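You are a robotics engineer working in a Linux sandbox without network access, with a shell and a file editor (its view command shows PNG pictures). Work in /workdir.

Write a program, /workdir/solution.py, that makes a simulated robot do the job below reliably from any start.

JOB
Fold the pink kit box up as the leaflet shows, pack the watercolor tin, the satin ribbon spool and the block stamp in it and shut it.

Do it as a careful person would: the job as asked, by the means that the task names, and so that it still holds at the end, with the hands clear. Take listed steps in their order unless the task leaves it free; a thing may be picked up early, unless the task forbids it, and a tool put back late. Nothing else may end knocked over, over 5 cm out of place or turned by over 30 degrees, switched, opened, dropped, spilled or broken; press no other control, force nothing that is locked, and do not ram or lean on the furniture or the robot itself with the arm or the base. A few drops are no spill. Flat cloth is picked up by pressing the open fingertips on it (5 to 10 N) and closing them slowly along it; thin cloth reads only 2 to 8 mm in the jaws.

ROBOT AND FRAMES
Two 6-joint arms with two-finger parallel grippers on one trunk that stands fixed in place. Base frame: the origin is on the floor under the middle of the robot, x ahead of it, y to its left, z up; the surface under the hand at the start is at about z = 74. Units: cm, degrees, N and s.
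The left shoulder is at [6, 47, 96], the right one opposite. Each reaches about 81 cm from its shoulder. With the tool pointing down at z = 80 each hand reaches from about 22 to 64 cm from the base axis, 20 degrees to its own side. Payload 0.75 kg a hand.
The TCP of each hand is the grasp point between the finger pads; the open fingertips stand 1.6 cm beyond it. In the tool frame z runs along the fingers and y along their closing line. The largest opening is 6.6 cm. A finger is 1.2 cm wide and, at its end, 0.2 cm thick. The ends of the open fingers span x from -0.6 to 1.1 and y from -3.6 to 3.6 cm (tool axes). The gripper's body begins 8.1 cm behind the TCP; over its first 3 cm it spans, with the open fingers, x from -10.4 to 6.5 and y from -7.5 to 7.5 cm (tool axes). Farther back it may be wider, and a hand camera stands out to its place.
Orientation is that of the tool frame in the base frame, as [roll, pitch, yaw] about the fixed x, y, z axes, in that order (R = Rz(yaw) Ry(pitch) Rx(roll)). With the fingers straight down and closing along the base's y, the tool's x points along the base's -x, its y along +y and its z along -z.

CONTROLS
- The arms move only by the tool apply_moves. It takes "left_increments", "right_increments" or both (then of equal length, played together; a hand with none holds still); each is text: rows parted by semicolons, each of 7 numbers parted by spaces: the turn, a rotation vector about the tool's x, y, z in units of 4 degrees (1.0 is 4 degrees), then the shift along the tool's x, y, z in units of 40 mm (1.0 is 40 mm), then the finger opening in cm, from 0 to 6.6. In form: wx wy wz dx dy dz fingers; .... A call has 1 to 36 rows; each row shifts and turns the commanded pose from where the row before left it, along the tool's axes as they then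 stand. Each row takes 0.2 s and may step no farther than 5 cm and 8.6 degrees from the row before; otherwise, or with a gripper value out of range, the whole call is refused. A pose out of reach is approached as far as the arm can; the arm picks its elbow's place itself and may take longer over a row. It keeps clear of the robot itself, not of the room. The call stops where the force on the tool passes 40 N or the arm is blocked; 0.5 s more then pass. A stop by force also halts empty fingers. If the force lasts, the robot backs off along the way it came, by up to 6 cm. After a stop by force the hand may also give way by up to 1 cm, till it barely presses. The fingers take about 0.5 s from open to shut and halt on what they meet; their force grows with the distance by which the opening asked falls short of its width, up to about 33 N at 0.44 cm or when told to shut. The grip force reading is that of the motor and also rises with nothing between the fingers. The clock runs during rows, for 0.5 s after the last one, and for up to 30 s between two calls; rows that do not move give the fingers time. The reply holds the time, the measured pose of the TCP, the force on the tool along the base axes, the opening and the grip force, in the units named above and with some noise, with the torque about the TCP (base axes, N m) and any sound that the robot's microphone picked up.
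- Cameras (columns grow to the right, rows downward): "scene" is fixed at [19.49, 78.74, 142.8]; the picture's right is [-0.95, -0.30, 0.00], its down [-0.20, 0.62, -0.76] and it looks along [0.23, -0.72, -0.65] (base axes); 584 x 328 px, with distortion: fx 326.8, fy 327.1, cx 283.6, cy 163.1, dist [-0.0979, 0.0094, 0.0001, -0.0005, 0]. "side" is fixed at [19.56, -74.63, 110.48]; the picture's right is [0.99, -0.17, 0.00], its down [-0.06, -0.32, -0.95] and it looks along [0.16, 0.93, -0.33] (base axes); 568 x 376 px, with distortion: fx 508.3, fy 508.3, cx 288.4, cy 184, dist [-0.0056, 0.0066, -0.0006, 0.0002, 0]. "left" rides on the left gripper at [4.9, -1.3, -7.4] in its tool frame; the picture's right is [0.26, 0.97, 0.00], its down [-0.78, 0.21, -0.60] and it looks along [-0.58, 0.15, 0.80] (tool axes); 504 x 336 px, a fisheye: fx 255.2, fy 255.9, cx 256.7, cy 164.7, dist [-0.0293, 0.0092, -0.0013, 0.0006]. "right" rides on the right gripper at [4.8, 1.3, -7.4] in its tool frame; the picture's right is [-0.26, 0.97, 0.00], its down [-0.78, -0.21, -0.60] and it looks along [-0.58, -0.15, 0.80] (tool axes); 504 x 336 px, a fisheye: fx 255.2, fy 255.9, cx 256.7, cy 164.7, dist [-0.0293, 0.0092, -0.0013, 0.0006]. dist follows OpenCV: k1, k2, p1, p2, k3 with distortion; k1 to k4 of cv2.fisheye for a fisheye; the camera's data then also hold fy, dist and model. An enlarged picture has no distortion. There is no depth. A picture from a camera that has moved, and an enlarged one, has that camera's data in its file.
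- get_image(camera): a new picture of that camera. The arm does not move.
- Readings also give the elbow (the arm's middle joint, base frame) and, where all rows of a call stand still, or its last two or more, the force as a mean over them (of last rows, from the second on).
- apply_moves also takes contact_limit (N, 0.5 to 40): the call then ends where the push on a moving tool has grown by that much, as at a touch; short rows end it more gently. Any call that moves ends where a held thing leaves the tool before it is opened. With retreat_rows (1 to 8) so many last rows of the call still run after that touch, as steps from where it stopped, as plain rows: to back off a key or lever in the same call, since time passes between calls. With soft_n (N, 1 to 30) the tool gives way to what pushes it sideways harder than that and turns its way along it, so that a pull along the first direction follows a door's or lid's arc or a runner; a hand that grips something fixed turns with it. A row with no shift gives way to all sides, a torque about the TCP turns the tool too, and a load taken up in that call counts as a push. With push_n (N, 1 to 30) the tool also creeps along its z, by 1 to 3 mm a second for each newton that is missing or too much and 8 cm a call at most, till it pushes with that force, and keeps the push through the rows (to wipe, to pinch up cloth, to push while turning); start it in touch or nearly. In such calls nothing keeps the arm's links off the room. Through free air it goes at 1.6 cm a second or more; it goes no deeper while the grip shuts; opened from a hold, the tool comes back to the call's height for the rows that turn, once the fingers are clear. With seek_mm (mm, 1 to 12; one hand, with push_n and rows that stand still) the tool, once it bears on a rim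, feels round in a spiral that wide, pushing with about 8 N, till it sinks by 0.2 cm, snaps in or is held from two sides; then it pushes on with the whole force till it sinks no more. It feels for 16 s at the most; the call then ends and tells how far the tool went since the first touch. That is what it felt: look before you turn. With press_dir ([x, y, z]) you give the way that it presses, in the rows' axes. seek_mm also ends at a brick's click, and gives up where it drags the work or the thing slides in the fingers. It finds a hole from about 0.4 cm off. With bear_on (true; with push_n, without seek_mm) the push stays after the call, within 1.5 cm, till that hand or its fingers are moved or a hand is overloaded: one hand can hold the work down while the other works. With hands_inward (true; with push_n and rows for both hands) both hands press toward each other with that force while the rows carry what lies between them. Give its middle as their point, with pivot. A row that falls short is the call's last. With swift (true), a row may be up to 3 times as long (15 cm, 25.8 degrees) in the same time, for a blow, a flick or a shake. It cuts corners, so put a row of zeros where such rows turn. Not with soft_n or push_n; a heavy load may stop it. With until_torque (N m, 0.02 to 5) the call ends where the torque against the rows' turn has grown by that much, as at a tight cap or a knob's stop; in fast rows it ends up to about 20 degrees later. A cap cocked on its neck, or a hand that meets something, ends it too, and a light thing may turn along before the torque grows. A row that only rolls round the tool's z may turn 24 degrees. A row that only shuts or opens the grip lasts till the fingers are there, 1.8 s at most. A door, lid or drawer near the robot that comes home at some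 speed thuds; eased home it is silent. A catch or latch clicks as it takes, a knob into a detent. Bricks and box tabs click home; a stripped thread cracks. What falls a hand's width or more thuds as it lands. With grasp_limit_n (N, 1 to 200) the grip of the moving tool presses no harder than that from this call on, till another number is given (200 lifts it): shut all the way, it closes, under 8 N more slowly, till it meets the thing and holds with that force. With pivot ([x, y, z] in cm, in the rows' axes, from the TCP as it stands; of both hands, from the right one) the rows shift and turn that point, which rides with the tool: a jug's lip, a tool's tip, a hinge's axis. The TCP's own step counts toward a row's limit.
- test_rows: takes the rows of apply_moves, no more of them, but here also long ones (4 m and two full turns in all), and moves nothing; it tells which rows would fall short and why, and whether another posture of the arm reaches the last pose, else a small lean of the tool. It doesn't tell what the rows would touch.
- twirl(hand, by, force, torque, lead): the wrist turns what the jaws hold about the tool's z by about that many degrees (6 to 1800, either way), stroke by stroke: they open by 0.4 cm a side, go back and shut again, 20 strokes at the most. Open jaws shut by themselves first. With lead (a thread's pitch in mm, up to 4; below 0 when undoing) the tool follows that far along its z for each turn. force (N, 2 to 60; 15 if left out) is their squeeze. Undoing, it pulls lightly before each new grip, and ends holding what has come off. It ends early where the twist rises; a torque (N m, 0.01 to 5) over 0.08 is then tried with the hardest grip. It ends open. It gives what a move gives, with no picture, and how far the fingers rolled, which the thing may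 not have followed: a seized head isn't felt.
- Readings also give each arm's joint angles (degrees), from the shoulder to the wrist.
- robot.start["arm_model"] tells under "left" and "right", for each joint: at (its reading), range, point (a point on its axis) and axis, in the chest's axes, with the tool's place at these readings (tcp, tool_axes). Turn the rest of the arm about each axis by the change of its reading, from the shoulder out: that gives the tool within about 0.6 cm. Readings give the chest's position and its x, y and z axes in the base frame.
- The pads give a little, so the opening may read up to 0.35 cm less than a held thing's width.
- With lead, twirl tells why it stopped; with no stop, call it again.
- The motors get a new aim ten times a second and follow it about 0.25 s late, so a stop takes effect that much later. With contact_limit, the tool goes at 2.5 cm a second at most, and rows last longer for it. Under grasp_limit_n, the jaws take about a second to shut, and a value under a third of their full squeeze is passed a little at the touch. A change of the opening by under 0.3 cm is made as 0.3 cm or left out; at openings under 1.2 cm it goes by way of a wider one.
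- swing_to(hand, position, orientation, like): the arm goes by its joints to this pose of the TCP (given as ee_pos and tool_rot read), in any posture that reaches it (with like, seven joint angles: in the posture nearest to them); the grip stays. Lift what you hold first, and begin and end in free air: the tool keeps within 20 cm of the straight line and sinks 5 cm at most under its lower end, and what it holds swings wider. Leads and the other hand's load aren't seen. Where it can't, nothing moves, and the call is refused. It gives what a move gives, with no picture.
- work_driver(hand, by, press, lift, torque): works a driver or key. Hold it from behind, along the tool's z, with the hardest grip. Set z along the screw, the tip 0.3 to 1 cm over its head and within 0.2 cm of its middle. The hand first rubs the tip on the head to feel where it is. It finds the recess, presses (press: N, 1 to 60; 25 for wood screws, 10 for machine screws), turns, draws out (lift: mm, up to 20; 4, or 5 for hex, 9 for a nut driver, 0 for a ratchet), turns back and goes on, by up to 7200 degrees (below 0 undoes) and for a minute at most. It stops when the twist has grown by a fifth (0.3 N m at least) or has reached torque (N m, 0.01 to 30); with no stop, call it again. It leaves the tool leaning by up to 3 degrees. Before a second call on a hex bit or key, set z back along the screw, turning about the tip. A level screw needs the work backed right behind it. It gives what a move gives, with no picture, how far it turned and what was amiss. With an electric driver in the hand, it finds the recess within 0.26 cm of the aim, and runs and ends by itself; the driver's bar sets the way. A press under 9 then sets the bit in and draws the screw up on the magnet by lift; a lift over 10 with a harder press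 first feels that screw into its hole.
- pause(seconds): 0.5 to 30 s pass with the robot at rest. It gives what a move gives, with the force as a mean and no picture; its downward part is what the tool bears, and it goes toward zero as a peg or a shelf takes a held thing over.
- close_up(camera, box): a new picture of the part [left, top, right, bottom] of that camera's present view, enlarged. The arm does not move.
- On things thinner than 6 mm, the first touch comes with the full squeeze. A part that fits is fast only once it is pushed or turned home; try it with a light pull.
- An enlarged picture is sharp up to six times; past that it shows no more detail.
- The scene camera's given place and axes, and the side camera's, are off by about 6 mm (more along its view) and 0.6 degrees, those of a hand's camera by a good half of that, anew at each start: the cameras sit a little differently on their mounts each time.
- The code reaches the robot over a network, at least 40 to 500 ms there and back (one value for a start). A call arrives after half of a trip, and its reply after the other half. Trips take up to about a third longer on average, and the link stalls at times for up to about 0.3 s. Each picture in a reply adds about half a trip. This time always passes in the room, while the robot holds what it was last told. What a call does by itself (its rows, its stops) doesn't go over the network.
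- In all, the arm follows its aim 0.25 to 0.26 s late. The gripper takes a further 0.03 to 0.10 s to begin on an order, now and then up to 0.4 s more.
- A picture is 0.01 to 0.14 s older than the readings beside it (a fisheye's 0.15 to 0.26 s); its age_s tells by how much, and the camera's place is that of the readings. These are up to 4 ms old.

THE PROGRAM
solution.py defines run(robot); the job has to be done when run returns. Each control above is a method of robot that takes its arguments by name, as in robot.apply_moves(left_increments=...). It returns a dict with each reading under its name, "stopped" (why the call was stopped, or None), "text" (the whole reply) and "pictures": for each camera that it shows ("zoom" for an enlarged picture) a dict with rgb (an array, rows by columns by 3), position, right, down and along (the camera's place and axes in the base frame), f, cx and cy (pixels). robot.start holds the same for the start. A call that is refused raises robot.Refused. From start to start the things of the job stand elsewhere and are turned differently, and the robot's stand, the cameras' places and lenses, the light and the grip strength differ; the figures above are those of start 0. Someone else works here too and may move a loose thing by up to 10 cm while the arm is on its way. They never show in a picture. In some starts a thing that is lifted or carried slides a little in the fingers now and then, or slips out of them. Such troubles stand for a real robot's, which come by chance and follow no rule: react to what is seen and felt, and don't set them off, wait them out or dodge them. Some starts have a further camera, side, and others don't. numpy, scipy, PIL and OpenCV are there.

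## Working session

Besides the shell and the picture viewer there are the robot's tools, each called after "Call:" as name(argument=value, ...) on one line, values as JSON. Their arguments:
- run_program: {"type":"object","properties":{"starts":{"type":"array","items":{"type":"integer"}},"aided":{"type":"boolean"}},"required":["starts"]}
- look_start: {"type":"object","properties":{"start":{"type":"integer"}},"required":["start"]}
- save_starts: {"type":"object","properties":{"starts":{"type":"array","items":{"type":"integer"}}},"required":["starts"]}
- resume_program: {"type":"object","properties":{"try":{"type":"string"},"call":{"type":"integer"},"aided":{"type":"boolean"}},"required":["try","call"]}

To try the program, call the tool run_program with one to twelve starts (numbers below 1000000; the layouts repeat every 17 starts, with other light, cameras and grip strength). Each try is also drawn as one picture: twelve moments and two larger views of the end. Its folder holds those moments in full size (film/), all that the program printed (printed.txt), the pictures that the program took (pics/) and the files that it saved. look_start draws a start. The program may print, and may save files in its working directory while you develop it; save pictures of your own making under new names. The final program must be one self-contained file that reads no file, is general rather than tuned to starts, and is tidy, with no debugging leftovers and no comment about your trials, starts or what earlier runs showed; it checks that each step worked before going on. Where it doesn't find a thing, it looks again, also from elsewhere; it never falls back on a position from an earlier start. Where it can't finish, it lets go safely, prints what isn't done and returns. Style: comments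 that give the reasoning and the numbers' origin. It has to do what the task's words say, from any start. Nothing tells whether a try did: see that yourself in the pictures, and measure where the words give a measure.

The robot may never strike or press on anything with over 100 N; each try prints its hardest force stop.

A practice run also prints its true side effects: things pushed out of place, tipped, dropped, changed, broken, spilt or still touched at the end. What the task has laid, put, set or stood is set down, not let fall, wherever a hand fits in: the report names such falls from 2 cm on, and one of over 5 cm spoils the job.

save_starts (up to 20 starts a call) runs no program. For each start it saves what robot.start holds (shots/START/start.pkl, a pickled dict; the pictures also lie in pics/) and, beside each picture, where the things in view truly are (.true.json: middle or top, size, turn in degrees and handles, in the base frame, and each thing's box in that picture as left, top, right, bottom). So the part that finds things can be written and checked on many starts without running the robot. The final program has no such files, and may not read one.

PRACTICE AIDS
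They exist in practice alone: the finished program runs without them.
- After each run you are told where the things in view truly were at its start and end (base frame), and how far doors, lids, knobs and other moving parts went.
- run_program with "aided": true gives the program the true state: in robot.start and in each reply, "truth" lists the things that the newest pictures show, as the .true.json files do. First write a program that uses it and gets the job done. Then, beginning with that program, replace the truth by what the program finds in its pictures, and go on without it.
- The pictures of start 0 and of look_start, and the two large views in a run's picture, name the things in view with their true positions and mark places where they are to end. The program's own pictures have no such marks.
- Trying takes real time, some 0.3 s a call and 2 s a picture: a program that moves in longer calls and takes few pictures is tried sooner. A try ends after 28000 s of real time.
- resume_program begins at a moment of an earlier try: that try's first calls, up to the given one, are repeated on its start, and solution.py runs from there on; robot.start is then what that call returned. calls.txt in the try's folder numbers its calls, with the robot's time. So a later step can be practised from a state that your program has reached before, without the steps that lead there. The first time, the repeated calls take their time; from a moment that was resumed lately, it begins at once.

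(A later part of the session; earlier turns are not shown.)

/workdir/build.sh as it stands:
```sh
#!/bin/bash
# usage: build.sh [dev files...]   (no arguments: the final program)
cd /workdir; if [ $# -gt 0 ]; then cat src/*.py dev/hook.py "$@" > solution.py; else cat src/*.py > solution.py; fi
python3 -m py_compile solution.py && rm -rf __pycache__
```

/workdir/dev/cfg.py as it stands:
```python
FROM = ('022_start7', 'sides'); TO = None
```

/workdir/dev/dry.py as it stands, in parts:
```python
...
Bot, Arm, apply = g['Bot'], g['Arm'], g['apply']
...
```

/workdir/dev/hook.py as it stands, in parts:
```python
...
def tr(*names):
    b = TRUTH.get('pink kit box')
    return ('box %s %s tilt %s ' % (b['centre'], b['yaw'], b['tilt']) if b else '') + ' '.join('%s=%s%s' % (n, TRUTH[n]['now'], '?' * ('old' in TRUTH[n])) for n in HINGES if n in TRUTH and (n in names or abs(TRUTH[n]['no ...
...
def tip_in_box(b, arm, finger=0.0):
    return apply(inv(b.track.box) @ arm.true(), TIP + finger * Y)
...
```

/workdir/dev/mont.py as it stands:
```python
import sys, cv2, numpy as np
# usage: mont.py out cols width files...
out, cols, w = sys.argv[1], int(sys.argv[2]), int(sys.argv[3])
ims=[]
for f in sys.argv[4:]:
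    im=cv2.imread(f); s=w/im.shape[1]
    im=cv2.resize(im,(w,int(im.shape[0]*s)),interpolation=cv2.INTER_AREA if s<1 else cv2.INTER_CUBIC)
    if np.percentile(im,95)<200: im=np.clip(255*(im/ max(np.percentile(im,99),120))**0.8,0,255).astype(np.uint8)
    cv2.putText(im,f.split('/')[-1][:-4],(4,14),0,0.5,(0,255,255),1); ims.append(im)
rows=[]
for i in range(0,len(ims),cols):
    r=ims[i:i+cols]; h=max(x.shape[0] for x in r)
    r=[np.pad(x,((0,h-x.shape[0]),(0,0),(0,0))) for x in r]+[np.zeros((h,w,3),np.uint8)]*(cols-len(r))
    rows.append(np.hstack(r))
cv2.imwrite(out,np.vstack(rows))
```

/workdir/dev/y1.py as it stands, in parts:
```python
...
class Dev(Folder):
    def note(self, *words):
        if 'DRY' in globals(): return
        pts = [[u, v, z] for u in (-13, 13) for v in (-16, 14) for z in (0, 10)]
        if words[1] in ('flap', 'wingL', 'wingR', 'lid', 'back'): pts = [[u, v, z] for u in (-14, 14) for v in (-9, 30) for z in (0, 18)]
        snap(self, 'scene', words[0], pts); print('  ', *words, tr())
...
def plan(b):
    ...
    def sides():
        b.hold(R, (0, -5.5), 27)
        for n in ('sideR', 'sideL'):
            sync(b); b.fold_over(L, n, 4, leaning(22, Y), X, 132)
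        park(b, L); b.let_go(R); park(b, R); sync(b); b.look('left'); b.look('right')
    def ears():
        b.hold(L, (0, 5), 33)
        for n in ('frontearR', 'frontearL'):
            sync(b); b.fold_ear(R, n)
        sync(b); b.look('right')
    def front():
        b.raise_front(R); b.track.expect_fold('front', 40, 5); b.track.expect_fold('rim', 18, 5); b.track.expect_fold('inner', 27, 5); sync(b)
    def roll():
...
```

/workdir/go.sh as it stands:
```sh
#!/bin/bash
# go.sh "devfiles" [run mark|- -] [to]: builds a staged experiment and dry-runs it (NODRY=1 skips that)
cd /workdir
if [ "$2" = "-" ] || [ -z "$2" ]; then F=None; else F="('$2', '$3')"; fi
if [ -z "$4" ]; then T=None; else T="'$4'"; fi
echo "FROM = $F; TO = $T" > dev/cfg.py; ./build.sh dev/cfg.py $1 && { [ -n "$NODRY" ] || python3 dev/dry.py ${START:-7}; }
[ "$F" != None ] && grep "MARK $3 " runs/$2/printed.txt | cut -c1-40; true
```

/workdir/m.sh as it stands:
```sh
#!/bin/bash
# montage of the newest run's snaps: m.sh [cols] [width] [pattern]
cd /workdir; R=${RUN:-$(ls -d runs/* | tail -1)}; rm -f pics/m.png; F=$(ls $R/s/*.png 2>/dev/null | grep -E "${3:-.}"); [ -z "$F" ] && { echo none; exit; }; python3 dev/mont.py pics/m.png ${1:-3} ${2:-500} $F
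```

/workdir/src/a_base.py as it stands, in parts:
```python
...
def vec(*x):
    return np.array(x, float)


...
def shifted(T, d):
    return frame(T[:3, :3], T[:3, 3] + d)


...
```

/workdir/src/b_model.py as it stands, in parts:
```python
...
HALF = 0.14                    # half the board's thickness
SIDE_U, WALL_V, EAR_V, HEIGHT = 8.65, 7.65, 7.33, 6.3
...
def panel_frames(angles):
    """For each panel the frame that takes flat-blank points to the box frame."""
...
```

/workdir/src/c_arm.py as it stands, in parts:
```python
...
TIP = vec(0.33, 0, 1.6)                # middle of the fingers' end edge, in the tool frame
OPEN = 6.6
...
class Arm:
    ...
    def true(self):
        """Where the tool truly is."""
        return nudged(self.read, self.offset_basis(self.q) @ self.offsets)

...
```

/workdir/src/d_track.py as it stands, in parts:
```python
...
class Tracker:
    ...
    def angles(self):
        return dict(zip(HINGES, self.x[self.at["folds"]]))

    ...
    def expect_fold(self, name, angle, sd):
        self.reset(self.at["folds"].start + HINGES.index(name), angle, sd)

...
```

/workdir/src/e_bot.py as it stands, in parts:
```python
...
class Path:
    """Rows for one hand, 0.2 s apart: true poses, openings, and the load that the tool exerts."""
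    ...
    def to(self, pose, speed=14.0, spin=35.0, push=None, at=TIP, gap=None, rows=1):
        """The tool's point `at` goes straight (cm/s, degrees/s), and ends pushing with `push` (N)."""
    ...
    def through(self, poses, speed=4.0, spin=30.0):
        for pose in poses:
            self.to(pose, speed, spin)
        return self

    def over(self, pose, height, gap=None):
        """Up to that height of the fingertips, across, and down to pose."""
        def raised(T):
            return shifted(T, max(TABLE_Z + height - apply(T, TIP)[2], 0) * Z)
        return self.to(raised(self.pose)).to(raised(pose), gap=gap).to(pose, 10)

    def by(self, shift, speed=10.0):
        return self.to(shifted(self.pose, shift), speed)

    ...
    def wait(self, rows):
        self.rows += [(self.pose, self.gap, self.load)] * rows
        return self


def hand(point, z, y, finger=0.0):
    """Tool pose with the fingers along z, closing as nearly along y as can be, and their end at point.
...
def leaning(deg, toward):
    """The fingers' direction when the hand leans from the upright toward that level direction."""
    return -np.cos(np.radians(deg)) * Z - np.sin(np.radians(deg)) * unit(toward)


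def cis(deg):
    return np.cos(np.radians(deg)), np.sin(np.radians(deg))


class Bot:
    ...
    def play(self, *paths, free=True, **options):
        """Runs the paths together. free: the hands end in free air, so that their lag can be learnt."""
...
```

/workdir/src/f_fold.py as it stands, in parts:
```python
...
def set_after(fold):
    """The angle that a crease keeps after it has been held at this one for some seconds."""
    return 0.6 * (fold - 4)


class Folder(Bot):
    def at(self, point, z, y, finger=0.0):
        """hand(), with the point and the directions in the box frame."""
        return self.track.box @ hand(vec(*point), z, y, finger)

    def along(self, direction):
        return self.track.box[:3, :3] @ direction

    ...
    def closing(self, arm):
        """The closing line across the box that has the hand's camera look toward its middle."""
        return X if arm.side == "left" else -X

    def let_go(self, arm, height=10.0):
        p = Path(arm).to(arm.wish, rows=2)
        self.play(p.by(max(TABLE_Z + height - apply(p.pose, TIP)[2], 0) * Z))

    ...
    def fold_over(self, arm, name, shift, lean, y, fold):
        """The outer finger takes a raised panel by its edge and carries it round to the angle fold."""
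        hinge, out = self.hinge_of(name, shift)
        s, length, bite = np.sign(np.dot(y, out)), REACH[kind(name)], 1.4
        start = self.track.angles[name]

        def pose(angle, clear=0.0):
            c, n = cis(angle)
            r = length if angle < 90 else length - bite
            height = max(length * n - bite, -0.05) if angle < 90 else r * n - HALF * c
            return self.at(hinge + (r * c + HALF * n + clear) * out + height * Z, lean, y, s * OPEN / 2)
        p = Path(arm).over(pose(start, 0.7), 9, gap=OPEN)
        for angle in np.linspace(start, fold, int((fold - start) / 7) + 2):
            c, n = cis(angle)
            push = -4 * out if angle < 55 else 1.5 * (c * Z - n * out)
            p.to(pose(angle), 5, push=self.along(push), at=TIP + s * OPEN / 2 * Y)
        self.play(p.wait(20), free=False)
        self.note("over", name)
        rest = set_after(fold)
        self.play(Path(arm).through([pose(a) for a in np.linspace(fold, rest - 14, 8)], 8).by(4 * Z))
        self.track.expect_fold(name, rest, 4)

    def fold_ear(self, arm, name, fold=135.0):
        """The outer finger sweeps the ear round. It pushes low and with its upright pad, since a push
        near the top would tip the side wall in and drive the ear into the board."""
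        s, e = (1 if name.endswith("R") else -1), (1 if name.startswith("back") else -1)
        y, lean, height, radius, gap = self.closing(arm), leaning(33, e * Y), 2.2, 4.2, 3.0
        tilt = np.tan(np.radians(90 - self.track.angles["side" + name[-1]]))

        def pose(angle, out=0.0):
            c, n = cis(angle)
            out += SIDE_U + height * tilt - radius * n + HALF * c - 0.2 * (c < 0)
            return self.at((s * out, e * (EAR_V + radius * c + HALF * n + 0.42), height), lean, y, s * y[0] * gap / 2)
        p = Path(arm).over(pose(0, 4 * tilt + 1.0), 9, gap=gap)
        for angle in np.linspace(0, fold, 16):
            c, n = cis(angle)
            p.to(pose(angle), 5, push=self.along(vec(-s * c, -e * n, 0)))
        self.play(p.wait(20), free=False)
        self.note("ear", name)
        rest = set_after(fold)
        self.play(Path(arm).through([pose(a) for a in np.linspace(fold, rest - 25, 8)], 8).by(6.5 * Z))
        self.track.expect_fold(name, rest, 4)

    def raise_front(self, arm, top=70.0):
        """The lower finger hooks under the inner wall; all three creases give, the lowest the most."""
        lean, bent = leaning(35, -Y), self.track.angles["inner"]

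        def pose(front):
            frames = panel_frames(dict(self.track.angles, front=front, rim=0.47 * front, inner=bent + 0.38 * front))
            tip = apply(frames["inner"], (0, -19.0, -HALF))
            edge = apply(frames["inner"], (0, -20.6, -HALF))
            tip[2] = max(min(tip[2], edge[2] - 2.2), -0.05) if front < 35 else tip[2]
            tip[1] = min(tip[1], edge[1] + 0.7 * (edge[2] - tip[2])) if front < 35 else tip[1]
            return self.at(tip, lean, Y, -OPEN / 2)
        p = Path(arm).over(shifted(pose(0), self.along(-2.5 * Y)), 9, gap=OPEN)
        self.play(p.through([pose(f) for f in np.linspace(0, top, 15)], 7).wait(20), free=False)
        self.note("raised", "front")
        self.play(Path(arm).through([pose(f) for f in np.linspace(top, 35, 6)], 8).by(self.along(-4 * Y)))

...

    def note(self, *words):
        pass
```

Call:
resume_program(try="022_start7", call=68, aided=true)

```text
start 7: the program ran to its end; ended at 239 s after 27 calls; force stops 0; side effects: kit box is still touched; kit box inner is still touched; picture: runs/023_start7/film.png
truly, at the start (base frame, cm): pink kit box middle [41.5, 5.9, 74.1], turned 18.0 degrees; watercolor tin middle [62.1, -23.8, 74.8], turned 171.0 degrees; pink kit box inside top [41.4, 6.0, 74.3], turned 18.0 degrees; satin ribbon spool middle [41.2, -23.2, 74.8], turned 93.0 degrees; block stamp middle [38.3, -32.3, 74.8], turned -90.0 degrees; pink kit box left side middle [30.2, 2.2, 74.1], turned to -0.0 degrees (shut 90.0, open 0.0); pink kit box left back ear middle [27.1, 12.0, 74.1], turned to 0.0 degrees (shut 90.0, open 0.0); pink kit box left front ear middle [33.4, -7.5, 74.1], turned to -0.0 degrees (shut 90.0, open 0.0); pink kit box back wall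 middle [38.1, 16.2, 74.1], turned to -0.0 degrees (shut 90.0, open 0.0); pink kit box front wall middle [44.8, -4.4, 74.1], turned to -0.0 degrees (shut 90.0, open 0.0); pink kit box wall top middle [45.9, -7.7, 74.1], turned to -0.0 degrees (shut 90.0, open 0.0); pink kit box left lid wing middle [24.8, 23.0, 74.1], turned to 0.0 degrees (shut 90.0, open 0.0); pink kit box inner wall middle [47.0, -11.0, 74.1], turned to -0.0 degrees (shut 90.0, open 0.0); pink kit box lid middle [34.9, 26.0, 74.1], turned to 0.0 degrees (shut 90.0, open 0.0); pink kit box right side middle [52.7, 9.5, 74.1], turned to -0.0 degrees (shut 90.0, open 0.0); pink kit box right back ear middle [49.5, 19.3, 74.1], turned to 0.0 degrees (shut 90.0, open 0.0)
truly, at the end (base frame, cm): pink kit box middle [38.6, 5.3, 74.1], turned 1.0 degrees; watercolor tin middle [62.1, -23.8, 74.8], turned 171.0 degrees; pink kit box inside top [38.6, 5.5, 74.3], turned 1.0 degrees; satin ribbon spool middle [41.2, -23.2, 74.8], turned 93.0 degrees; block stamp middle [38.3, -32.3, 74.8], turned -90.0 degrees; pink kit box inner wall middle [38.7, -3.9, 84.1], turned to 6.2 degrees (shut 90.0, open 0.0); pink kit box wall top middle [38.7, -3.6, 80.7], turned to 1.9 degrees (shut 90.0, open 0.0); pink kit box back wall middle [38.5, 16.2, 74.1], turned to 0.0 degrees (shut 90.0, open 0.0); pink kit box front wall middle [38.7, -3.0, 77.3], turned to 78.5 degrees (shut 90.0, open 0.0); pink kit box right front ear middle [46.0, -2.2, 78.2], turned to 84.2 degrees (shut 90.0, open 0.0); pink kit box left front ear middle [31.4, -2.4, 78.2], turned to 84.3 degrees (shut 90.0, open 0.0); pink kit box left back ear middle [28.5, 15.5, 77.0], turned to 0.0 degrees (shut 90.0, open 0.0); pink kit box right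 back ear middle [48.4, 15.7, 77.0], turned to 0.0 degrees (shut 90.0, open 0.0); pink kit box left side middle [28.7, 5.2, 77.0], turned to 65.9 degrees (shut 90.0, open 0.0); pink kit box right side middle [48.6, 5.5, 77.0], turned to 65.2 degrees (shut 90.0, open 0.0); pink kit box lid middle [38.3, 26.5, 74.1], turned to -0.0 degrees (shut 90.0, open 0.0)
truly, parts that move: pink kit box left side turns from 90 (shut) to 0 (open) degrees: -0 at the start, -0 to 127.3 on the way, 65.9 at the end; pink kit box left back ear turns from 90 (shut) to 0 (open) degrees: 0 at the start, 0 to 0 on the way, 0 at the end; pink kit box left front ear turns from 90 (shut) to 0 (open) degrees: -0 at the start, -0 to 135.5 on the way, 84.3 at the end; pink kit box back wall turns from 90 (shut) to 0 (open) degrees: -0 at the start, -0 to -0 on the way, 0 at the end; pink kit box front wall turns from 90 (shut) to 0 (open) degrees: -0 at the start, -0.1 to 96.4 on the way, 78.5 at the end; pink kit box wall top turns from 90 (shut) to 0 (open) degrees: -0 at the start, -8.6 to 8.4 on the way, 1.9 at the end; pink kit box left lid wing turns from 90 (shut) to 0 (open) degrees: 0 at the start, 0 to 0 on the way, 0 at the end; pink kit box inner wall turns from 90 (shut) to 0 (open) degrees: -0 at the start, -7.1 to 41.1 on the way, 6.2 at the end
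   ear frontearR box [38.6, 5.3, 74.1] 1.0 tilt 0 sideL=72.9 sideR=65.3 frontearR=132.8 inner=18.5
   ear frontearL box [38.6, 5.3, 74.1] 1.0 tilt 0 sideL=66.2 frontearL=135.5 sideR=65.3 frontearR=76.5 inner=18.5
MARK ears call 82 t=201.8 box [38.6, 5.3, 74.1] 1.0 tilt 0 sideL=66.2 frontearL=77.9 sideR=65.3 frontearR=76.5 inner=18.5
   raised front box [38.6, 5.3, 74.1] 1.0 tilt 0 sideL=66.2 frontearL=88.6 sideR=65.3 frontearR=88.8 front=87.2 rim=7.8 inner=31.1
MARK front call 87 t=220.1 box [38.6, 5.3, 74.1] 1.0 tilt 0 sideL=66.2 frontearL=77.9 sideR=65.3 frontearR=76.5 front=47.1 rim=1.4 inner=20.3
   fork front box [38.6, 5.3, 74.1] 1.0 tilt 0 sideL=66.1 frontearL=83.9 sideR=65.3 frontearR=83.7 front=77.5 inner=18.6
   down front box [38.6, 5.3, 74.1] 1.0 tilt 0 sideL=66.1 frontearL=88.2 sideR=65.3 frontearR=88.2 front=87.0 rim=-4.7 inner=17.0
   squeezed front 0.55 box [38.6, 5.3, 74.1] 1.0 tilt 0 sideL=66.0 frontearL=105.5 sideR=65.3 frontearR=105.1 front=96.4 rim=-8.5 inner=-7.1
MARK roll call 95 t=238.2 box [38.6, 5.3, 74.1] 1.0 tilt 0 sideL=65.9 frontearL=84.3 sideR=65.2 frontearR=84.2 front=78.5 rim=1.9 inner=6.2
```

```bash
cd /workdir && ./m.sh 3 600 'ear|raised|fork|down|squeezed'
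```

```text
(no output)
```

View /workdir/pics/m.png

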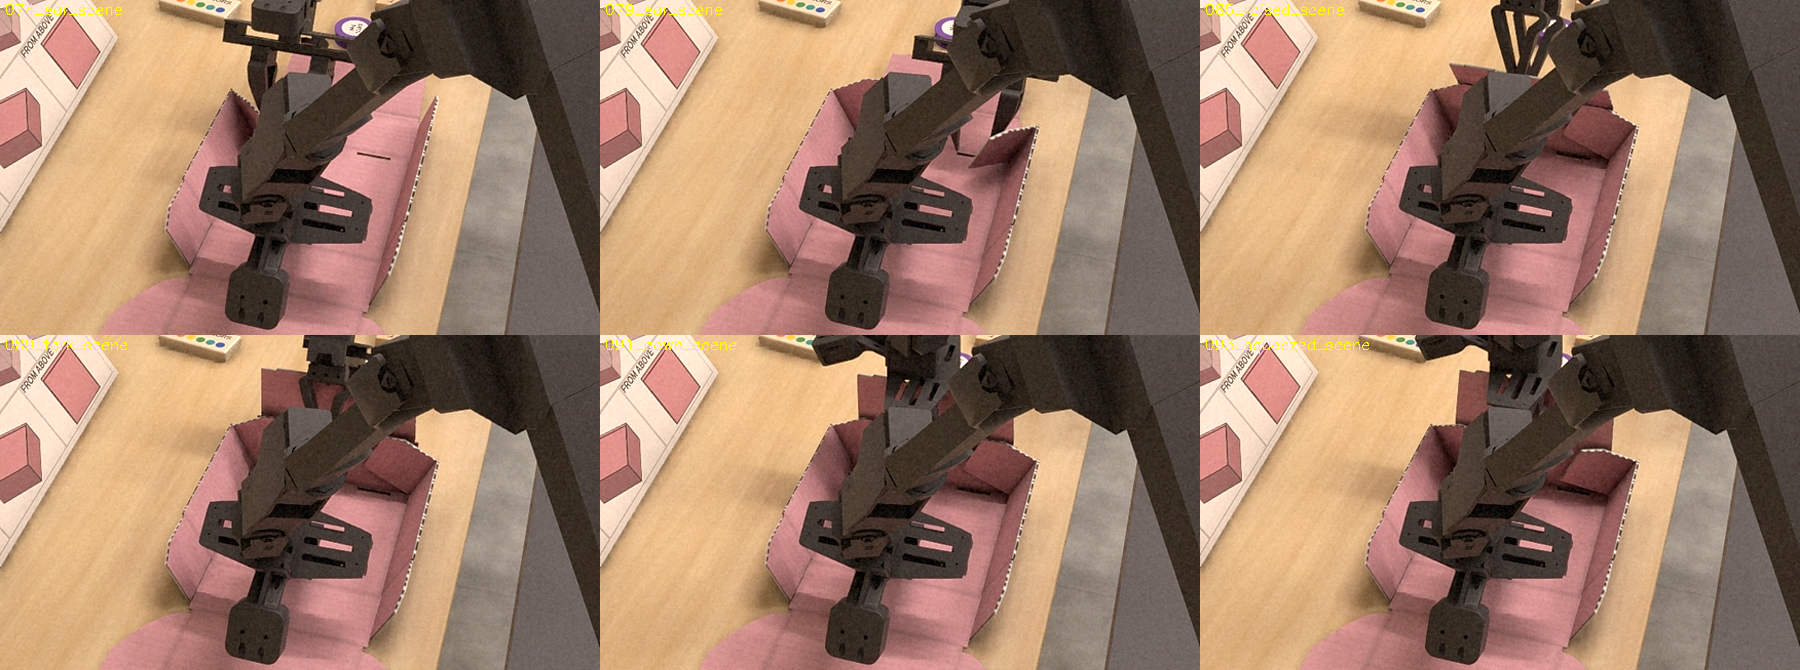

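```bash
cd /workdir && python3 - <<'EOF'
s = open('src/f_fold.py').read()
a, b = s.index('    def raise_front(self'), s.index('    def note(')
new = '''    def raise_front(self, arm, top=72.0):
        """The lower finger hooks under the inner wall's edge and stands the whole front up."""
        lean, bent = leaning(35, -Y), self.track.angles["inner"]

        def pose(front):
            frames = panel_frames(dict(self.track.angles, front=front, rim=0.3 * front, inner=bent + 0.3 * front))
            tip = apply(frames["inner"], (0, -19.0, -HALF))
            edge = apply(frames["inner"], (0, -20.6, -HALF))
            tip[2] = max(min(tip[2], edge[2] - 2.2), -0.05) if front < 35 else tip[2]
            tip[1] = min(tip[1], edge[1] + 0.7 * (edge[2] - tip[2])) if front < 35 else tip[1]
            return self.at(tip, lean, Y, -OPEN / 2)
        p = Path(arm).over(shifted(pose(0), self.along(-2.5 * Y)), 9, gap=OPEN)
        self.play(p.through([pose(f) for f in np.linspace(0, top, 15)], 7).wait(20), free=False)
        self.note("raised", "front")
        self.play(Path(arm).through([pose(f) for f in np.linspace(top, 36, 6)], 8).by(self.along(-5.5 * lean)))

    def roll_in(self, arm):
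        """One fingertip holds the front wall up while the other rolls the inner wall down over the ears."""
        def pose(lean, gap, height, back=0.0):
            return self.at((0, -WALL_V - HALF - back, height), leaning(lean, -Y), Y, -gap / 2)
        p = Path(arm).by(self.along(-3 * Y)).to(pose(60, OPEN, 3.0, 13)).to(pose(60, OPEN, 3.2, 8), 5).to(pose(60, OPEN, 4.6), 4)
        self.play(p, free=False)
        self.note("fork", "front")
        p = Path(arm)
        for lean, gap, height in ((45, 6.4, 4.6), (30, 6.0, 4.5), (15, 5.5, 4.4), (0, 5.0, 4.2)):
            p.to(pose(lean, gap, height), 3, 20, gap=gap)
        self.play(p, free=False)
        self.note("level", "front")
        p = Path(arm)
        for lean, gap, height in ((0, 4.2, 3.2), (0, 3.2, 2.4)):
            p.to(pose(lean, gap, height), 3, 20, gap=gap, rows=3)
        self.play(p, free=False)
        self.note("down", "front")
        p = Path(arm)
        for gap, height in ((2.4, 2.0), (1.6, 1.8), (0.6, 1.8)):
            p.to(pose(0, max(gap, 0.95), height), 3, gap=gap, rows=2)
        self.play(p.wait(10), free=False)
        self.note("squeezed", "front", arm.opening)
        self.play(Path(arm).to(pose(0, 3, 1.8, 1), gap=3, rows=3).by(8 * Z))

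'''
s = s[:a] + new + s[b:]
s = s.replace("fold=135.0):\n        \"\"\"The outer finger sweeps", "fold=128.0):\n        \"\"\"The outer finger sweeps").replace("leaning(33, e * Y), 2.2, 4.2, 3.0", "leaning(33, e * Y + 0.08 * s * X), 1.6, 4.2, 3.0")
open('src/f_fold.py','w').write(s)
s = open('dev/y1.py').read()
s = s.replace("leaning(22, Y), X, 132)", "leaning(22, Y), X, 149)").replace("b.track.expect_fold('front', 40, 5); b.track.expect_fold('rim', 18, 5); b.track.expect_fold('inner', 27, 5)", "b.track.expect_fold('front', 47, 5); b.track.expect_fold('rim', 8, 5); b.track.expect_fold('inner', 22, 5)")
open('dev/y1.py','w').write(s)
EOF
./go.sh dev/y1.py 022_start7 pinches | tail -30
```

```text
  !! roll:1057/roll_in:907 box 0.3 inner right row 22/23 q [ 41.  39. 102.  98.  41. -41.]
  !! roll:1057/roll_in:912 box 0.2 inner right row 1/16 q [ 43.  38.  99.  85.  35. -27.]
  !! roll:1057/roll_in:917 box 0.9 inner right row 5/6 q [55. 55. 54. -1. 69. 57.]
  !! roll:1057/roll_in:922 box 0.3 inner right row 5/16 q [55. 54. 59. -1. 66. 56.]
  !! roll:1057/roll_in:924 box 0.3 inner right row 2/8 q [55. 54. 59. -1. 66. 56.]
dry ok: 22 moves, 118 s
MARK pinches call 50 t=104.2 box [38.6, 
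```

Call:
resume_program(try="022_start7", call=50, aided=true)

```text
start 7: the program crashed; ended at 231 s after 40 calls; force stops 1, the hardest at 40 N; side effects: kit box is still touched; kit box inner is still touched; picture: runs/024_start7/film.png
truly, at the start (base frame, cm): pink kit box middle [41.5, 5.9, 74.1], turned 18.0 degrees; watercolor tin middle [62.1, -23.8, 74.8], turned 171.0 degrees; pink kit box inside top [41.4, 6.0, 74.3], turned 18.0 degrees; satin ribbon spool middle [41.2, -23.2, 74.8], turned 93.0 degrees; block stamp middle [38.3, -32.3, 74.8], turned -90.0 degrees; pink kit box left side middle [30.2, 2.2, 74.1], turned to -0.0 degrees (shut 90.0, open 0.0); pink kit box left back ear middle [27.1, 12.0, 74.1], turned to 0.0 degrees (shut 90.0, open 0.0); pink kit box left front ear middle [33.4, -7.5, 74.1], turned to -0.0 degrees (shut 90.0, open 0.0); pink kit box back wall middle [38.1, 16.2, 74.1], turned to -0.0 degrees (shut 90.0, open 0.0); pink kit box front wall middle [44.8, -4.4, 74.1], turned to -0.0 degrees (shut 90.0, open 0.0); pink kit box wall top middle [45.9, -7.7, 74.1], turned to -0.0 degrees (shut 90.0, open 0.0); pink kit box left lid wing middle [24.8, 23.0, 74.1], turned to 0.0 degrees (shut 90.0, open 0.0); pink kit box inner wall middle [47.0, -11.0, 74.1], turned to -0.0 degrees (shut 90.0, open 0.0); pink kit box lid middle [34.9, 26.0, 74.1], turned to 0.0 degrees (shut 90.0, open 0.0); pink kit box right side middle [52.7, 9.5, 74.1], turned to -0.0 degrees (shut 90.0, open 0.0); pink kit box right back ear middle [49.5, 19.3, 74.1], turned to 0.0 degrees (shut 90.0, open 0.0)
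truly, at the end (base frame, cm): pink kit box middle [38.7, 5.5, 74.1], turned 1.0 degrees; watercolor tin middle [62.1, -23.8, 74.8], turned 171.0 degrees; pink kit box inside top [38.7, 5.6, 74.3], turned 1.0 degrees; satin ribbon spool middle [41.2, -23.2, 74.8], turned 93.0 degrees; block stamp middle [38.3, -32.3, 74.8], turned -90.0 degrees; pink kit box inner wall middle [38.8, 2.0, 81.6], turned to 54.1 degrees (shut 90.0, open 0.0); pink kit box wall top middle [38.8, -1.2, 80.7], turned to 17.6 degrees (shut 90.0, open 0.0); pink kit box back wall middle [38.5, 16.3, 74.2], turned to 0.0 degrees (shut 90.0, open 0.0); pink kit box front wall middle [38.9, -1.8, 77.3], turned to 97.3 degrees (shut 90.0, open 0.0); pink kit box right front ear middle [45.9, -0.4, 77.9], turned to 116.4 degrees (shut 90.0, open 0.0); pink kit box left front ear middle [31.6, -0.6, 78.0], turned to 118.6 degrees (shut 90.0, open 0.0); pink kit box right back ear middle [48.1, 15.9, 77.2], turned to -0.7 degrees (shut 90.0, open 0.0); pink kit box left back ear middle [28.5, 15.5, 77.0], turned to -6.2 degrees (shut 90.0, open 0.0); pink kit box right side middle [48.3, 5.7, 77.2], turned to 73.1 degrees (shut 90.0, open 0.0); pink kit box left side middle [29.0, 5.3, 77.2], turned to 71.4 degrees (shut 90.0, open 0.0); pink kit box lid middle [38.3, 26.6, 74.2], turned to -0.0 degrees (shut 90.0, open 0.0)
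truly, parts that move: pink kit box left side turns from 90 (shut) to 0 (open) degrees: -0 at the start, -0 to 143.5 on the way, 71.4 at the end; pink kit box left back ear turns from 90 (shut) to 0 (open) degrees: 0 at the start, -19.1 to 0 on the way, -6.2 at the end; pink kit box left front ear turns from 90 (shut) to 0 (open) degrees: -0 at the start, -19.2 to 129.2 on the way, 118.6 at the end; pink kit box back wall turns from 90 (shut) to 0 (open) degrees: -0 at the start, -0 to -0 on the way, 0 at the end; pink kit box front wall turns from 90 (shut) to 0 (open) degrees: -0 at the start, -0.1 to 97.3 on the way, 97.3 at the end; pink kit box wall top turns from 90 (shut) to 0 (open) degrees: -0 at the start, -0.3 to 17.6 on the way, 17.6 at the end; pink kit box left lid wing turns from 90 (shut) to 0 (open) degrees: 0 at the start, 0 to 0 on the way, 0 at the end; pink kit box inner wall turns from 90 (shut) to 0 (open) degrees: -0 at the start, -0 to 54.1 on the way, 54.1 at the end
   over sideR box [38.4, 5.4, 74.1] 1.0 tilt 0 sideL=16.3 sideR=139.6 frontearR=-9.7 backearR=-9.7 inner=18.5
   over sideL box [38.5, 5.4, 74.1] 1.0 tilt 0 sideL=143.5 frontearL=-19.2 backearL=-19.1 sideR=80.3 frontearR=-0.7 backearR=-0.7 inner=18.5
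MARK sides call 68 t=158.2 box [38.5, 5.4, 74.2] 1.0 tilt 0 sideL=82.6? frontearL=-6.2 backearL=-6.2 sideR=80.3? frontearR=-0.7 backearR=-0.7 inner=18.5
   ear frontearR box [38.5, 5.4, 74.1] 1.0 tilt 0 sideL=82.6 frontearL=-6.2 backearL=-6.2 sideR=76.0 frontearR=125.9 backearR=-0.7 inner=18.5
   ear frontearL box [38.5, 5.4, 74.1] 1.0 tilt 0 sideL=77.2 frontearL=129.2 backearL=-6.2 sideR=75.7 frontearR=72.3 backearR=-0.7 inner=18.5
MARK ears call 82 t=201.4 box [38.5, 5.4, 74.1] 1.0 tilt 0 sideL=77.2 frontearL=74.2 backearL=-6.2 sideR=75.7 frontearR=72.3 backearR=-0.7 inner=18.5
   raised front box [38.5, 5.3, 74.1] 1.0 tilt 0 sideL=73.8 frontearL=86.3 backearL=-6.2 sideR=71.6 frontearR=85.9 backearR=-0.7 front=80.1 rim=8.3 inner=32.4
MARK front call 87 t=219.8 box [38.5, 5.3, 74.1] 1.0 tilt 0 sideL=73.8 frontearL=74.2 backearL=-6.2 sideR=71.6 frontearR=72.3 backearR=-0.7 front=42.8 rim=1.4 inner=20.3
   fork front box [38.5, 5.3, 74.1] 1.0 tilt 0 sideL=73.0 frontearL=96.7 backearL=-6.2 sideR=70.9 frontearR=96.0 backearR=-0.7 front=92.2 rim=6.4 inner=28.3
Traceback (most recent call last):
  File "solution.py", line 1061, in run
    stages(b, plan(b), FROM and FROM[1], TO)
    ~~~~~~^^^^^^^^^^^^^^^^^^^^^^^^^^^^^^^^^^
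  File "solution.py", line 1004, in stages
    f(); mark(b, n)
    ~^^
  File "solution.py", line 1057, in roll
    b.roll_in(R); sync(b)
    ~~~~~~~~~^^^
  File "solution.py", line 912, in roll_in
    self.play(p, free=False)
    ~~~~~~~~~^^^^^^^^^^^^^^^
  File "solution.py", line 720, in play
    raise Trouble("a move was stopped: " + str(reply["stopped"]))
<run_path>.Trouble: a move was stopped: stopped in row 16 (right hand): the force on the tool passed its limit at 40 N (the readings are from after the stop); the commanded pose is now the measured one
```

```bash
cd /workdir && ./m.sh 3 600 'over|raised|fork|down|level|squeezed'
```

```text
(no output)
```

View /workdir/pics/m.png

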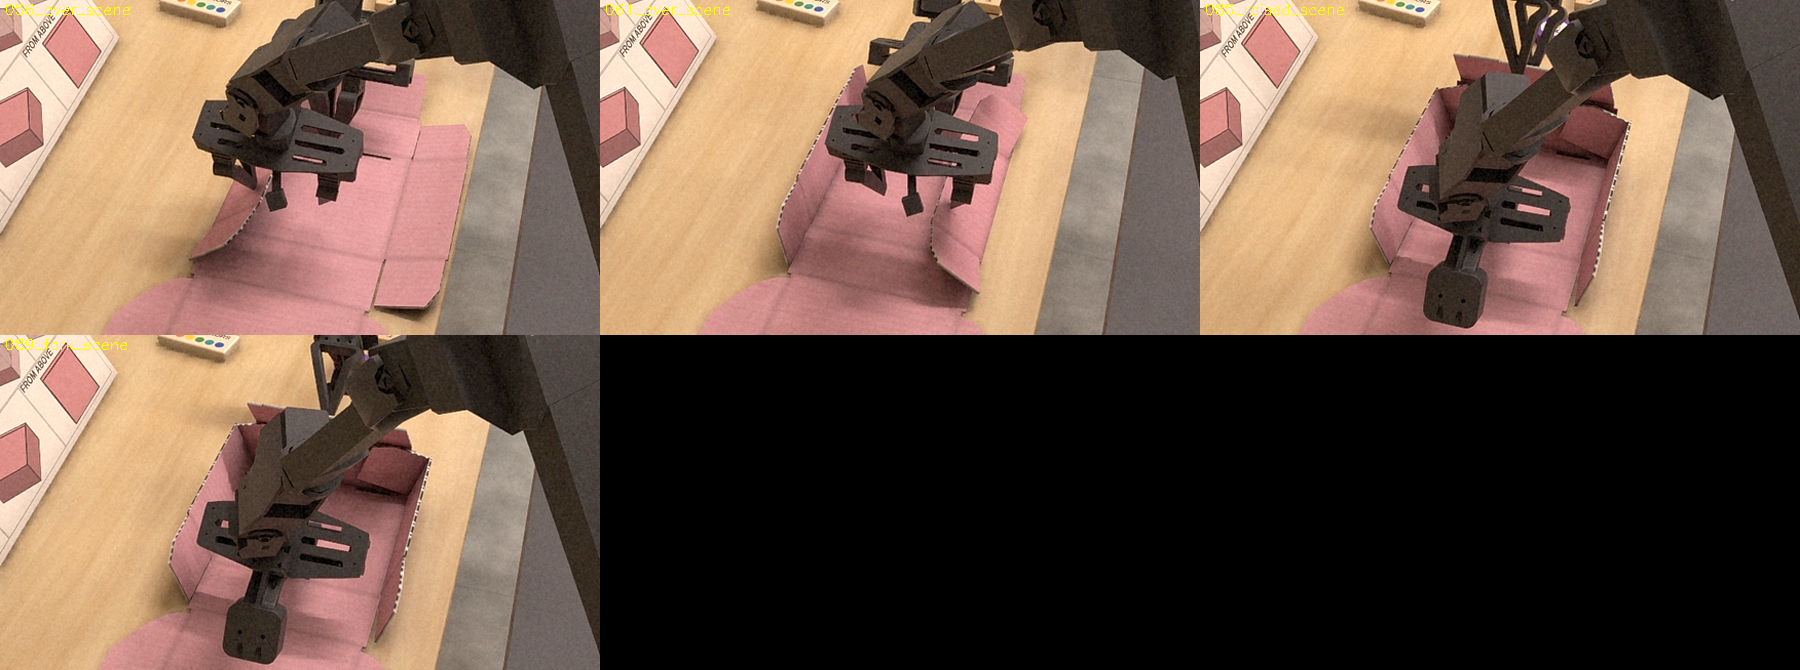

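```bash
cd /workdir
python3 - <<'EOF'
s = open('src/f_fold.py').read()
a, b = s.index('    def fold_ear(self'), s.index('    def raise_front(')
new = '''    def fold_ear(self, arm, name, fold=153.0):
        """The outer finger sweeps the ear round, low and with its upright pad, so that the side wall
        does not tip in. Then it goes outside that wall and backs it while the inner one creases the ear."""
        s, e = (1 if name.endswith("R") else -1), (1 if name.startswith("back") else -1)
        y, lean, height, radius = self.closing(arm), leaning(33, e * Y), 1.6, 4.3
        tilt = np.tan(np.radians(90 - self.track.angles["side" + name[-1]]))

        def pose(angle, gap, finger, out=0.0):
            c, n = cis(angle)
            out += SIDE_U - radius * n + HALF * c - 0.2 * (finger * c < 0) * finger
            return self.at((s * out, e * (EAR_V + radius * c + HALF * n + 0.42), height), lean, y, finger * s * y[0] * gap / 2)

        def backed(angle, slack=0.0):
            gap = 2 * HALF + radius * cis(angle)[1] + slack
            return dict(pose=pose(angle, gap, -1), gap=gap)
        start = min(self.track.angles[name], 0) - 12
        p = Path(arm).over(pose(start, 3, 1, 6 * max(tilt, 0)), 9, gap=3)
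        for angle in np.linspace(start, 98, 12):
            p.to(pose(angle, 3, 1), 5, push=self.along(vec(-s * cis(angle)[0], -e * cis(angle)[1], 0)))
        p.to(pose(98, 0.6, 1), gap=0.6, rows=3).wait(2).to(pose(84, 0.6, -1), 3).to(**backed(84, 1.0), rows=6).wait(1)
        arc = [(95, 0.8), (105, 0.4), (115, 0.2), (125, 0.1), (135, 0), (145, 0), (fold, 0)]
        for angle, slack in arc:
            p.to(**backed(angle, slack), speed=4, rows=2)
        self.play(p.wait(20), free=False)
        self.note("ear", name, arm.opening)
        p = Path(arm)
        for angle, slack in arc[-2::-1] + [(85, 1.0), (72, 1.2)]:
            p.to(**backed(angle, slack + 0.2), speed=8)
        self.play(p.by(6.5 * Z))
        self.track.expect_fold(name, set_after(fold), 4)

'''
s = s[:a] + new + s[b:]
s = s.replace('''        self.play(p.wait(20), free=False)
        self.note("over", name)''', '''        self.play(p, free=False)
        self.insist(arm, p.pose, self.along(c * Z - n * out))
        self.play(Path(arm).wait(10), free=False)
        self.note("over", name)''')
s = s.replace("return 0.6 * (fold - 4)", "return 0.6 * (fold - 6.5)")
s = s.replace('''    def let_go(self''', '''    def insist(self, arm, pose, way, tries=3):
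        """The soft arm falls short against a load: aim on by as much as is missing along way."""
        for _ in range(tries):
            missing = np.dot(apply(pose, TIP) - apply(arm.true(), TIP), way)
            p = Path(arm)
            p.pose = shifted(p.pose, np.clip(missing, 0, 0.6) * way)
            self.play(p.wait(2), free=False)
            self.note("insist", None, missing)

    def let_go(self''')
s = s.replace("return self.at((0, -WALL_V - HALF - back, height)", "return self.at((0, -WALL_V - HALF - 0.2 - back, height)")
open('src/f_fold.py','w').write(s)
s = open('dev/y1.py').read()
s = s.replace("leaning(22, Y), X, 149)", "leaning(22, Y), X, 157)")
s = s.replace("        if 'DRY' in globals(): return\n        pts", "        if 'DRY' in globals(): return\n        if words[1] is None: return print('  ', words[0], *np.round(words[2:], 2), tr()[28:] if words[0] == 'at' else '')\n        pts")
open('dev/y1.py','w').write(s)
EOF
./go.sh dev/y1.py 022_start7 pinches | tail -30
```

```text
  !! ears:1074/fold_ear:899 box 0.5 frontearR right row 50/71 q [ 43.  55.  64.  34.  42. -67.]
  !! ears:1074/fold_ear:904 box 0.8 frontearR right row 0/12 q [ 43.  54.  65.  34.  42. -68.]
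  !! ears:1074/fold_ear:899 box 0.5 frontearL right row 51/72 q [ 57.  38.  97.  47.  22. -73.]
  !! ears:1074/fold_ear:904 box 0.8 frontearL right row 0/12 q [ 57.  38.  98.  48.  22. -74.]
  !! roll:1079/roll_in:928 box 0.4 inner right row 22/23 q [ 41.  39. 102.  98.  41. -42.]
  !! roll:1079/roll_in:933 box 0.2 inner right row 0/16 q [ 42.  38. 101.  92.  38. -35.]
  !! roll:1079/roll_in:938 box 0.9 inner right row 5/6 q [55. 55. 55. -1. 69. 57.]
  !! roll:1079/roll_in:943 box 0.3 inner right row 3/16 q [55. 54. 58. -1. 66. 56.]
  !! roll:1079/roll_in:945 box 0.4 inner right row 2/8 q [55. 53. 59. -1. 66. 56.]
dry ok: 30 moves, 133 s
MARK pinches call 50 t=104.2 box [38.6, 
```

Call:
resume_program(try="022_start7", call=50, aided=true)

```text
start 7: the program ran to its end; ended at 260 s after 54 calls; force stops 0; side effects: kit box is still touched; picture: runs/025_start7/film.png
truly, at the start (base frame, cm): pink kit box middle [41.5, 5.9, 74.1], turned 18.0 degrees; watercolor tin middle [62.1, -23.8, 74.8], turned 171.0 degrees; pink kit box inside top [41.4, 6.0, 74.3], turned 18.0 degrees; satin ribbon spool middle [41.2, -23.2, 74.8], turned 93.0 degrees; block stamp middle [38.3, -32.3, 74.8], turned -90.0 degrees; pink kit box left side middle [30.2, 2.2, 74.1], turned to -0.0 degrees (shut 90.0, open 0.0); pink kit box left back ear middle [27.1, 12.0, 74.1], turned to 0.0 degrees (shut 90.0, open 0.0); pink kit box left front ear middle [33.4, -7.5, 74.1], turned to -0.0 degrees (shut 90.0, open 0.0); pink kit box back wall middle [38.1, 16.2, 74.1], turned to -0.0 degrees (shut 90.0, open 0.0); pink kit box front wall middle [44.8, -4.4, 74.1], turned to -0.0 degrees (shut 90.0, open 0.0); pink kit box wall top middle [45.9, -7.7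, 74.1], turned to -0.0 degrees (shut 90.0, open 0.0); pink kit box left lid wing middle [24.8, 23.0, 74.1], turned to 0.0 degrees (shut 90.0, open 0.0); pink kit box inner wall middle [47.0, -11.0, 74.1], turned to -0.0 degrees (shut 90.0, open 0.0); pink kit box lid middle [34.9, 26.0, 74.1], turned to 0.0 degrees (shut 90.0, open 0.0); pink kit box right side middle [52.7, 9.5, 74.1], turned to -0.0 degrees (shut 90.0, open 0.0); pink kit box right back ear middle [49.5, 19.3, 74.1], turned to 0.0 degrees (shut 90.0, open 0.0)
truly, at the end (base frame, cm): pink kit box middle [38.7, 5.2, 74.1], turned 1.0 degrees; watercolor tin middle [62.1, -23.8, 74.8], turned 171.0 degrees; pink kit box inside top [38.7, 5.3, 74.3], turned 1.0 degrees; satin ribbon spool middle [41.2, -23.2, 74.8], turned 93.0 degrees; block stamp middle [38.3, -32.3, 74.8], turned -90.0 degrees; pink kit box inner wall middle [38.8, -4.0, 81.4], turned to 71.6 degrees (shut 90.0, open 0.0); pink kit box back wall middle [38.5, 16.0, 74.1], turned to 0.0 degrees (shut 90.0, open 0.0); pink kit box wall top middle [38.8, -6.5, 79.4], turned to 24.4 degrees (shut 90.0, open 0.0); pink kit box front wall middle [38.8, -4.5, 76.6], turned to 51.4 degrees (shut 90.0, open 0.0); pink kit box right front ear middle [44.6, -2.2, 77.5], turned to 86.8 degrees (shut 90.0, open 0.0); pink kit box left front ear middle [32.9, -2.3, 77.4], turned to 88.6 degrees (shut 90.0, open 0.0); pink kit box left side middle [29.9, 5.0, 77.3], turned to 87.8 degrees (shut 90.0, open 0.0); pink kit box right back ear middle [48.1, 15.5, 77.3], turned to -14.1 degrees (shut 90.0, open 0.0); pink kit box left back ear middle [27.9, 14.6, 77.2], turned to -38.9 degrees (shut 90.0, open 0.0); pink kit box right side middle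 [47.5, 5.3, 77.3], turned to 87.0 degrees (shut 90.0, open 0.0); pink kit box lid middle [38.4, 26.3, 74.1], turned to -0.0 degrees (shut 90.0, open 0.0)
truly, parts that move: pink kit box left side turns from 90 (shut) to 0 (open) degrees: -0 at the start, -0 to 159.1 on the way, 87.8 at the end; pink kit box left back ear turns from 90 (shut) to 0 (open) degrees: 0 at the start, -71.6 to 0 on the way, -38.9 at the end; pink kit box left front ear turns from 90 (shut) to 0 (open) degrees: -0 at the start, -71.7 to 152.8 on the way, 88.6 at the end; pink kit box back wall turns from 90 (shut) to 0 (open) degrees: -0 at the start, -0 to -0 on the way, 0 at the end; pink kit box front wall turns from 90 (shut) to 0 (open) degrees: -0 at the start, -0 to 90.4 on the way, 51.4 at the end; pink kit box wall top turns from 90 (shut) to 0 (open) degrees: -0 at the start, -0.3 to 51.6 on the way, 24.4 at the end; pink kit box left lid wing turns from 90 (shut) to 0 (open) degrees: 0 at the start, 0 to 0 on the way, 0 at the end; pink kit box inner wall turns from 90 (shut) to 0 (open) degrees: -0 at the start, -0 to 123.4 on the way, 71.6 at the end
   insist 1.08 
   insist 0.71 
   insist 0.52 
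   over sideR box [38.3, 5.4, 74.1] 1.0 tilt 0 sideL=16.3 sideR=148.1 frontearR=-31.7 backearR=-31.6 inner=18.5
   insist 0.82 
   insist 0.12 
   insist -0.29 
   over sideL box [38.4, 5.3, 74.1] 1.0 tilt 0 sideL=159.1 frontearL=-71.7 backearL=-71.6 sideR=86.5 frontearR=-14.2 backearR=-14.1 inner=18.5
MARK sides call 74 t=162.1 box [38.4, 5.3, 74.2] 1.0 tilt 0 sideL=93.0? frontearL=-39.0 backearL=-39.0 sideR=86.5? frontearR=-14.2 backearR=-14.1 inner=18.5
   ear frontearR 2.24 box [38.6, 5.2, 74.1] 1.0 tilt 0 sideL=93.0 frontearL=-39.0? backearL=-39.0 sideR=85.8 frontearR=150.1 backearR=-14.1 inner=18.5
   ear frontearL 2.16 box [38.6, 5.2, 74.1] 1.0 tilt 0 sideL=92.8 frontearL=152.8 backearL=-39.0 sideR=83.4 frontearR=86.8 backearR=-14.1 inner=18.5
MARK ears call 89 t=218.9 box [38.6, 5.2, 74.1] 1.0 tilt 0 sideL=87.6 frontearL=88.6 backearL=-39.0 sideR=83.4 frontearR=86.8 backearR=-14.1 inner=18.5
   raised front box [38.6, 5.2, 74.1] 1.0 tilt 0 sideL=87.6 frontearL=88.7 backearL=-39.0 sideR=83.3 frontearR=88.0 backearR=-14.1 front=80.7 rim=7.9 inner=31.6
MARK front call 94 t=237.4 box [38.6, 5.2, 74.1] 1.0 tilt 0 sideL=87.6 frontearL=88.6 backearL=-39.0 sideR=83.3 frontearR=86.8 backearR=-14.1 front=43.2 rim=1.4 inner=20.3
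   fork front box [38.6, 5.2, 74.1] 1.0 tilt 0 sideL=87.6 frontearL=90.1 backearL=-39.0 sideR=83.3 frontearR=90.5 backearR=-14.1 front=90.4 rim=7.4 inner=29.5
   level front box [38.7, 5.2, 74.1] 1.0 tilt 0 sideL=87.6 frontearL=89.6 backearL=-39.0 sideR=83.3 frontearR=90.4 backearR=-14.1 front=89.8 rim=18.8 inner=103.9
   down front box [38.7, 5.2, 74.1] 1.0 tilt 0 sideL=87.6 frontearL=89.6 backearL=-39.0 sideR=84.4 frontearR=89.6 backearR=-14.1 front=89.7 rim=22.0 inner=116.5
   squeezed front 1.09 box [38.7, 5.2, 74.1] 1.0 tilt 0 sideL=87.8 frontearL=89.9 backearL=-38.9 sideR=87.3 frontearR=89.9 backearR=-14.1 front=90.4 rim=51.6 inner=122.9
MARK roll call 104 t=259.1 box [38.7, 5.2, 74.1] 1.0 tilt 0 sideL=87.8 frontearL=88.6 backearL=-38.9 sideR=87.0 frontearR=86.8 backearR=-14.1 front=51.4 rim=24.4 inner=71.6
```

```bash
cd /workdir && cat > dev/y2.py <<'EOF'
def plan(b):
    L, R = b.left, b.right
    def pose(lean, gap, height, back=0.0):
        return b.at((0, -WALL_V - HALF - 0.2 - back, height), leaning(lean, -Y), Y, -gap / 2)
    def say(w): print('  ', w, 'gap', R.opening, 'N', tip_in_box(b, R, -R.opening / 2), 'F', R.force, tr()[28:])
    def down():
        p = Path(R).by(b.along(-3 * Y)).to(pose(60, OPEN, 3.0, 13)).to(pose(60, OPEN, 3.2, 8), 5).to(pose(60, OPEN, 4.6), 4)
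        for lean, gap, height in ((45, 6.4, 4.6), (30, 6.0, 4.5), (15, 5.5, 4.4), (0, 5.0, 4.2)):
            p.to(pose(lean, gap, height), 3, 20, gap=gap)
        for lean, gap, height in ((0, 4.2, 3.4), (0, 3.2, 2.9), (0, 2.4, 2.7)):
            p.to(pose(lean, gap, height), 3, 20, gap=gap, rows=3)
        b.play(p, free=False); b.note('down', 'front'); say('down')
    def press():
        for gap, h, f in ((1.8, 2.6, 0), (1.4, 2.5, 0), (1.0, 2.4, 0), (1.0, 2.2, 8), (1.0, 2.0, 14), (1.0, 1.7, 18), (1.0, 1.3, 18), (0.6, 1.0, 18)):
            b.play(Path(R).to(pose(0, max(gap, 1.0), h), 3, gap=gap, push=-f * Z, rows=3).wait(1), free=False); say((gap, h, f))
        b.note('squeezed', 'front')
        b.play(Path(R).to(pose(0, 3, 1.3, 1), gap=3, rows=3).by(8 * Z)); say('open'); b.note('open', 'front')
    return [('front', None), ('down', down), ('press', press)]
EOF
NODRY=1 ./go.sh "dev/y1.py dev/y2.py" 025_start7 front
```

```text
MARK front call 94 t=237.4 box [38.6, 5.
```

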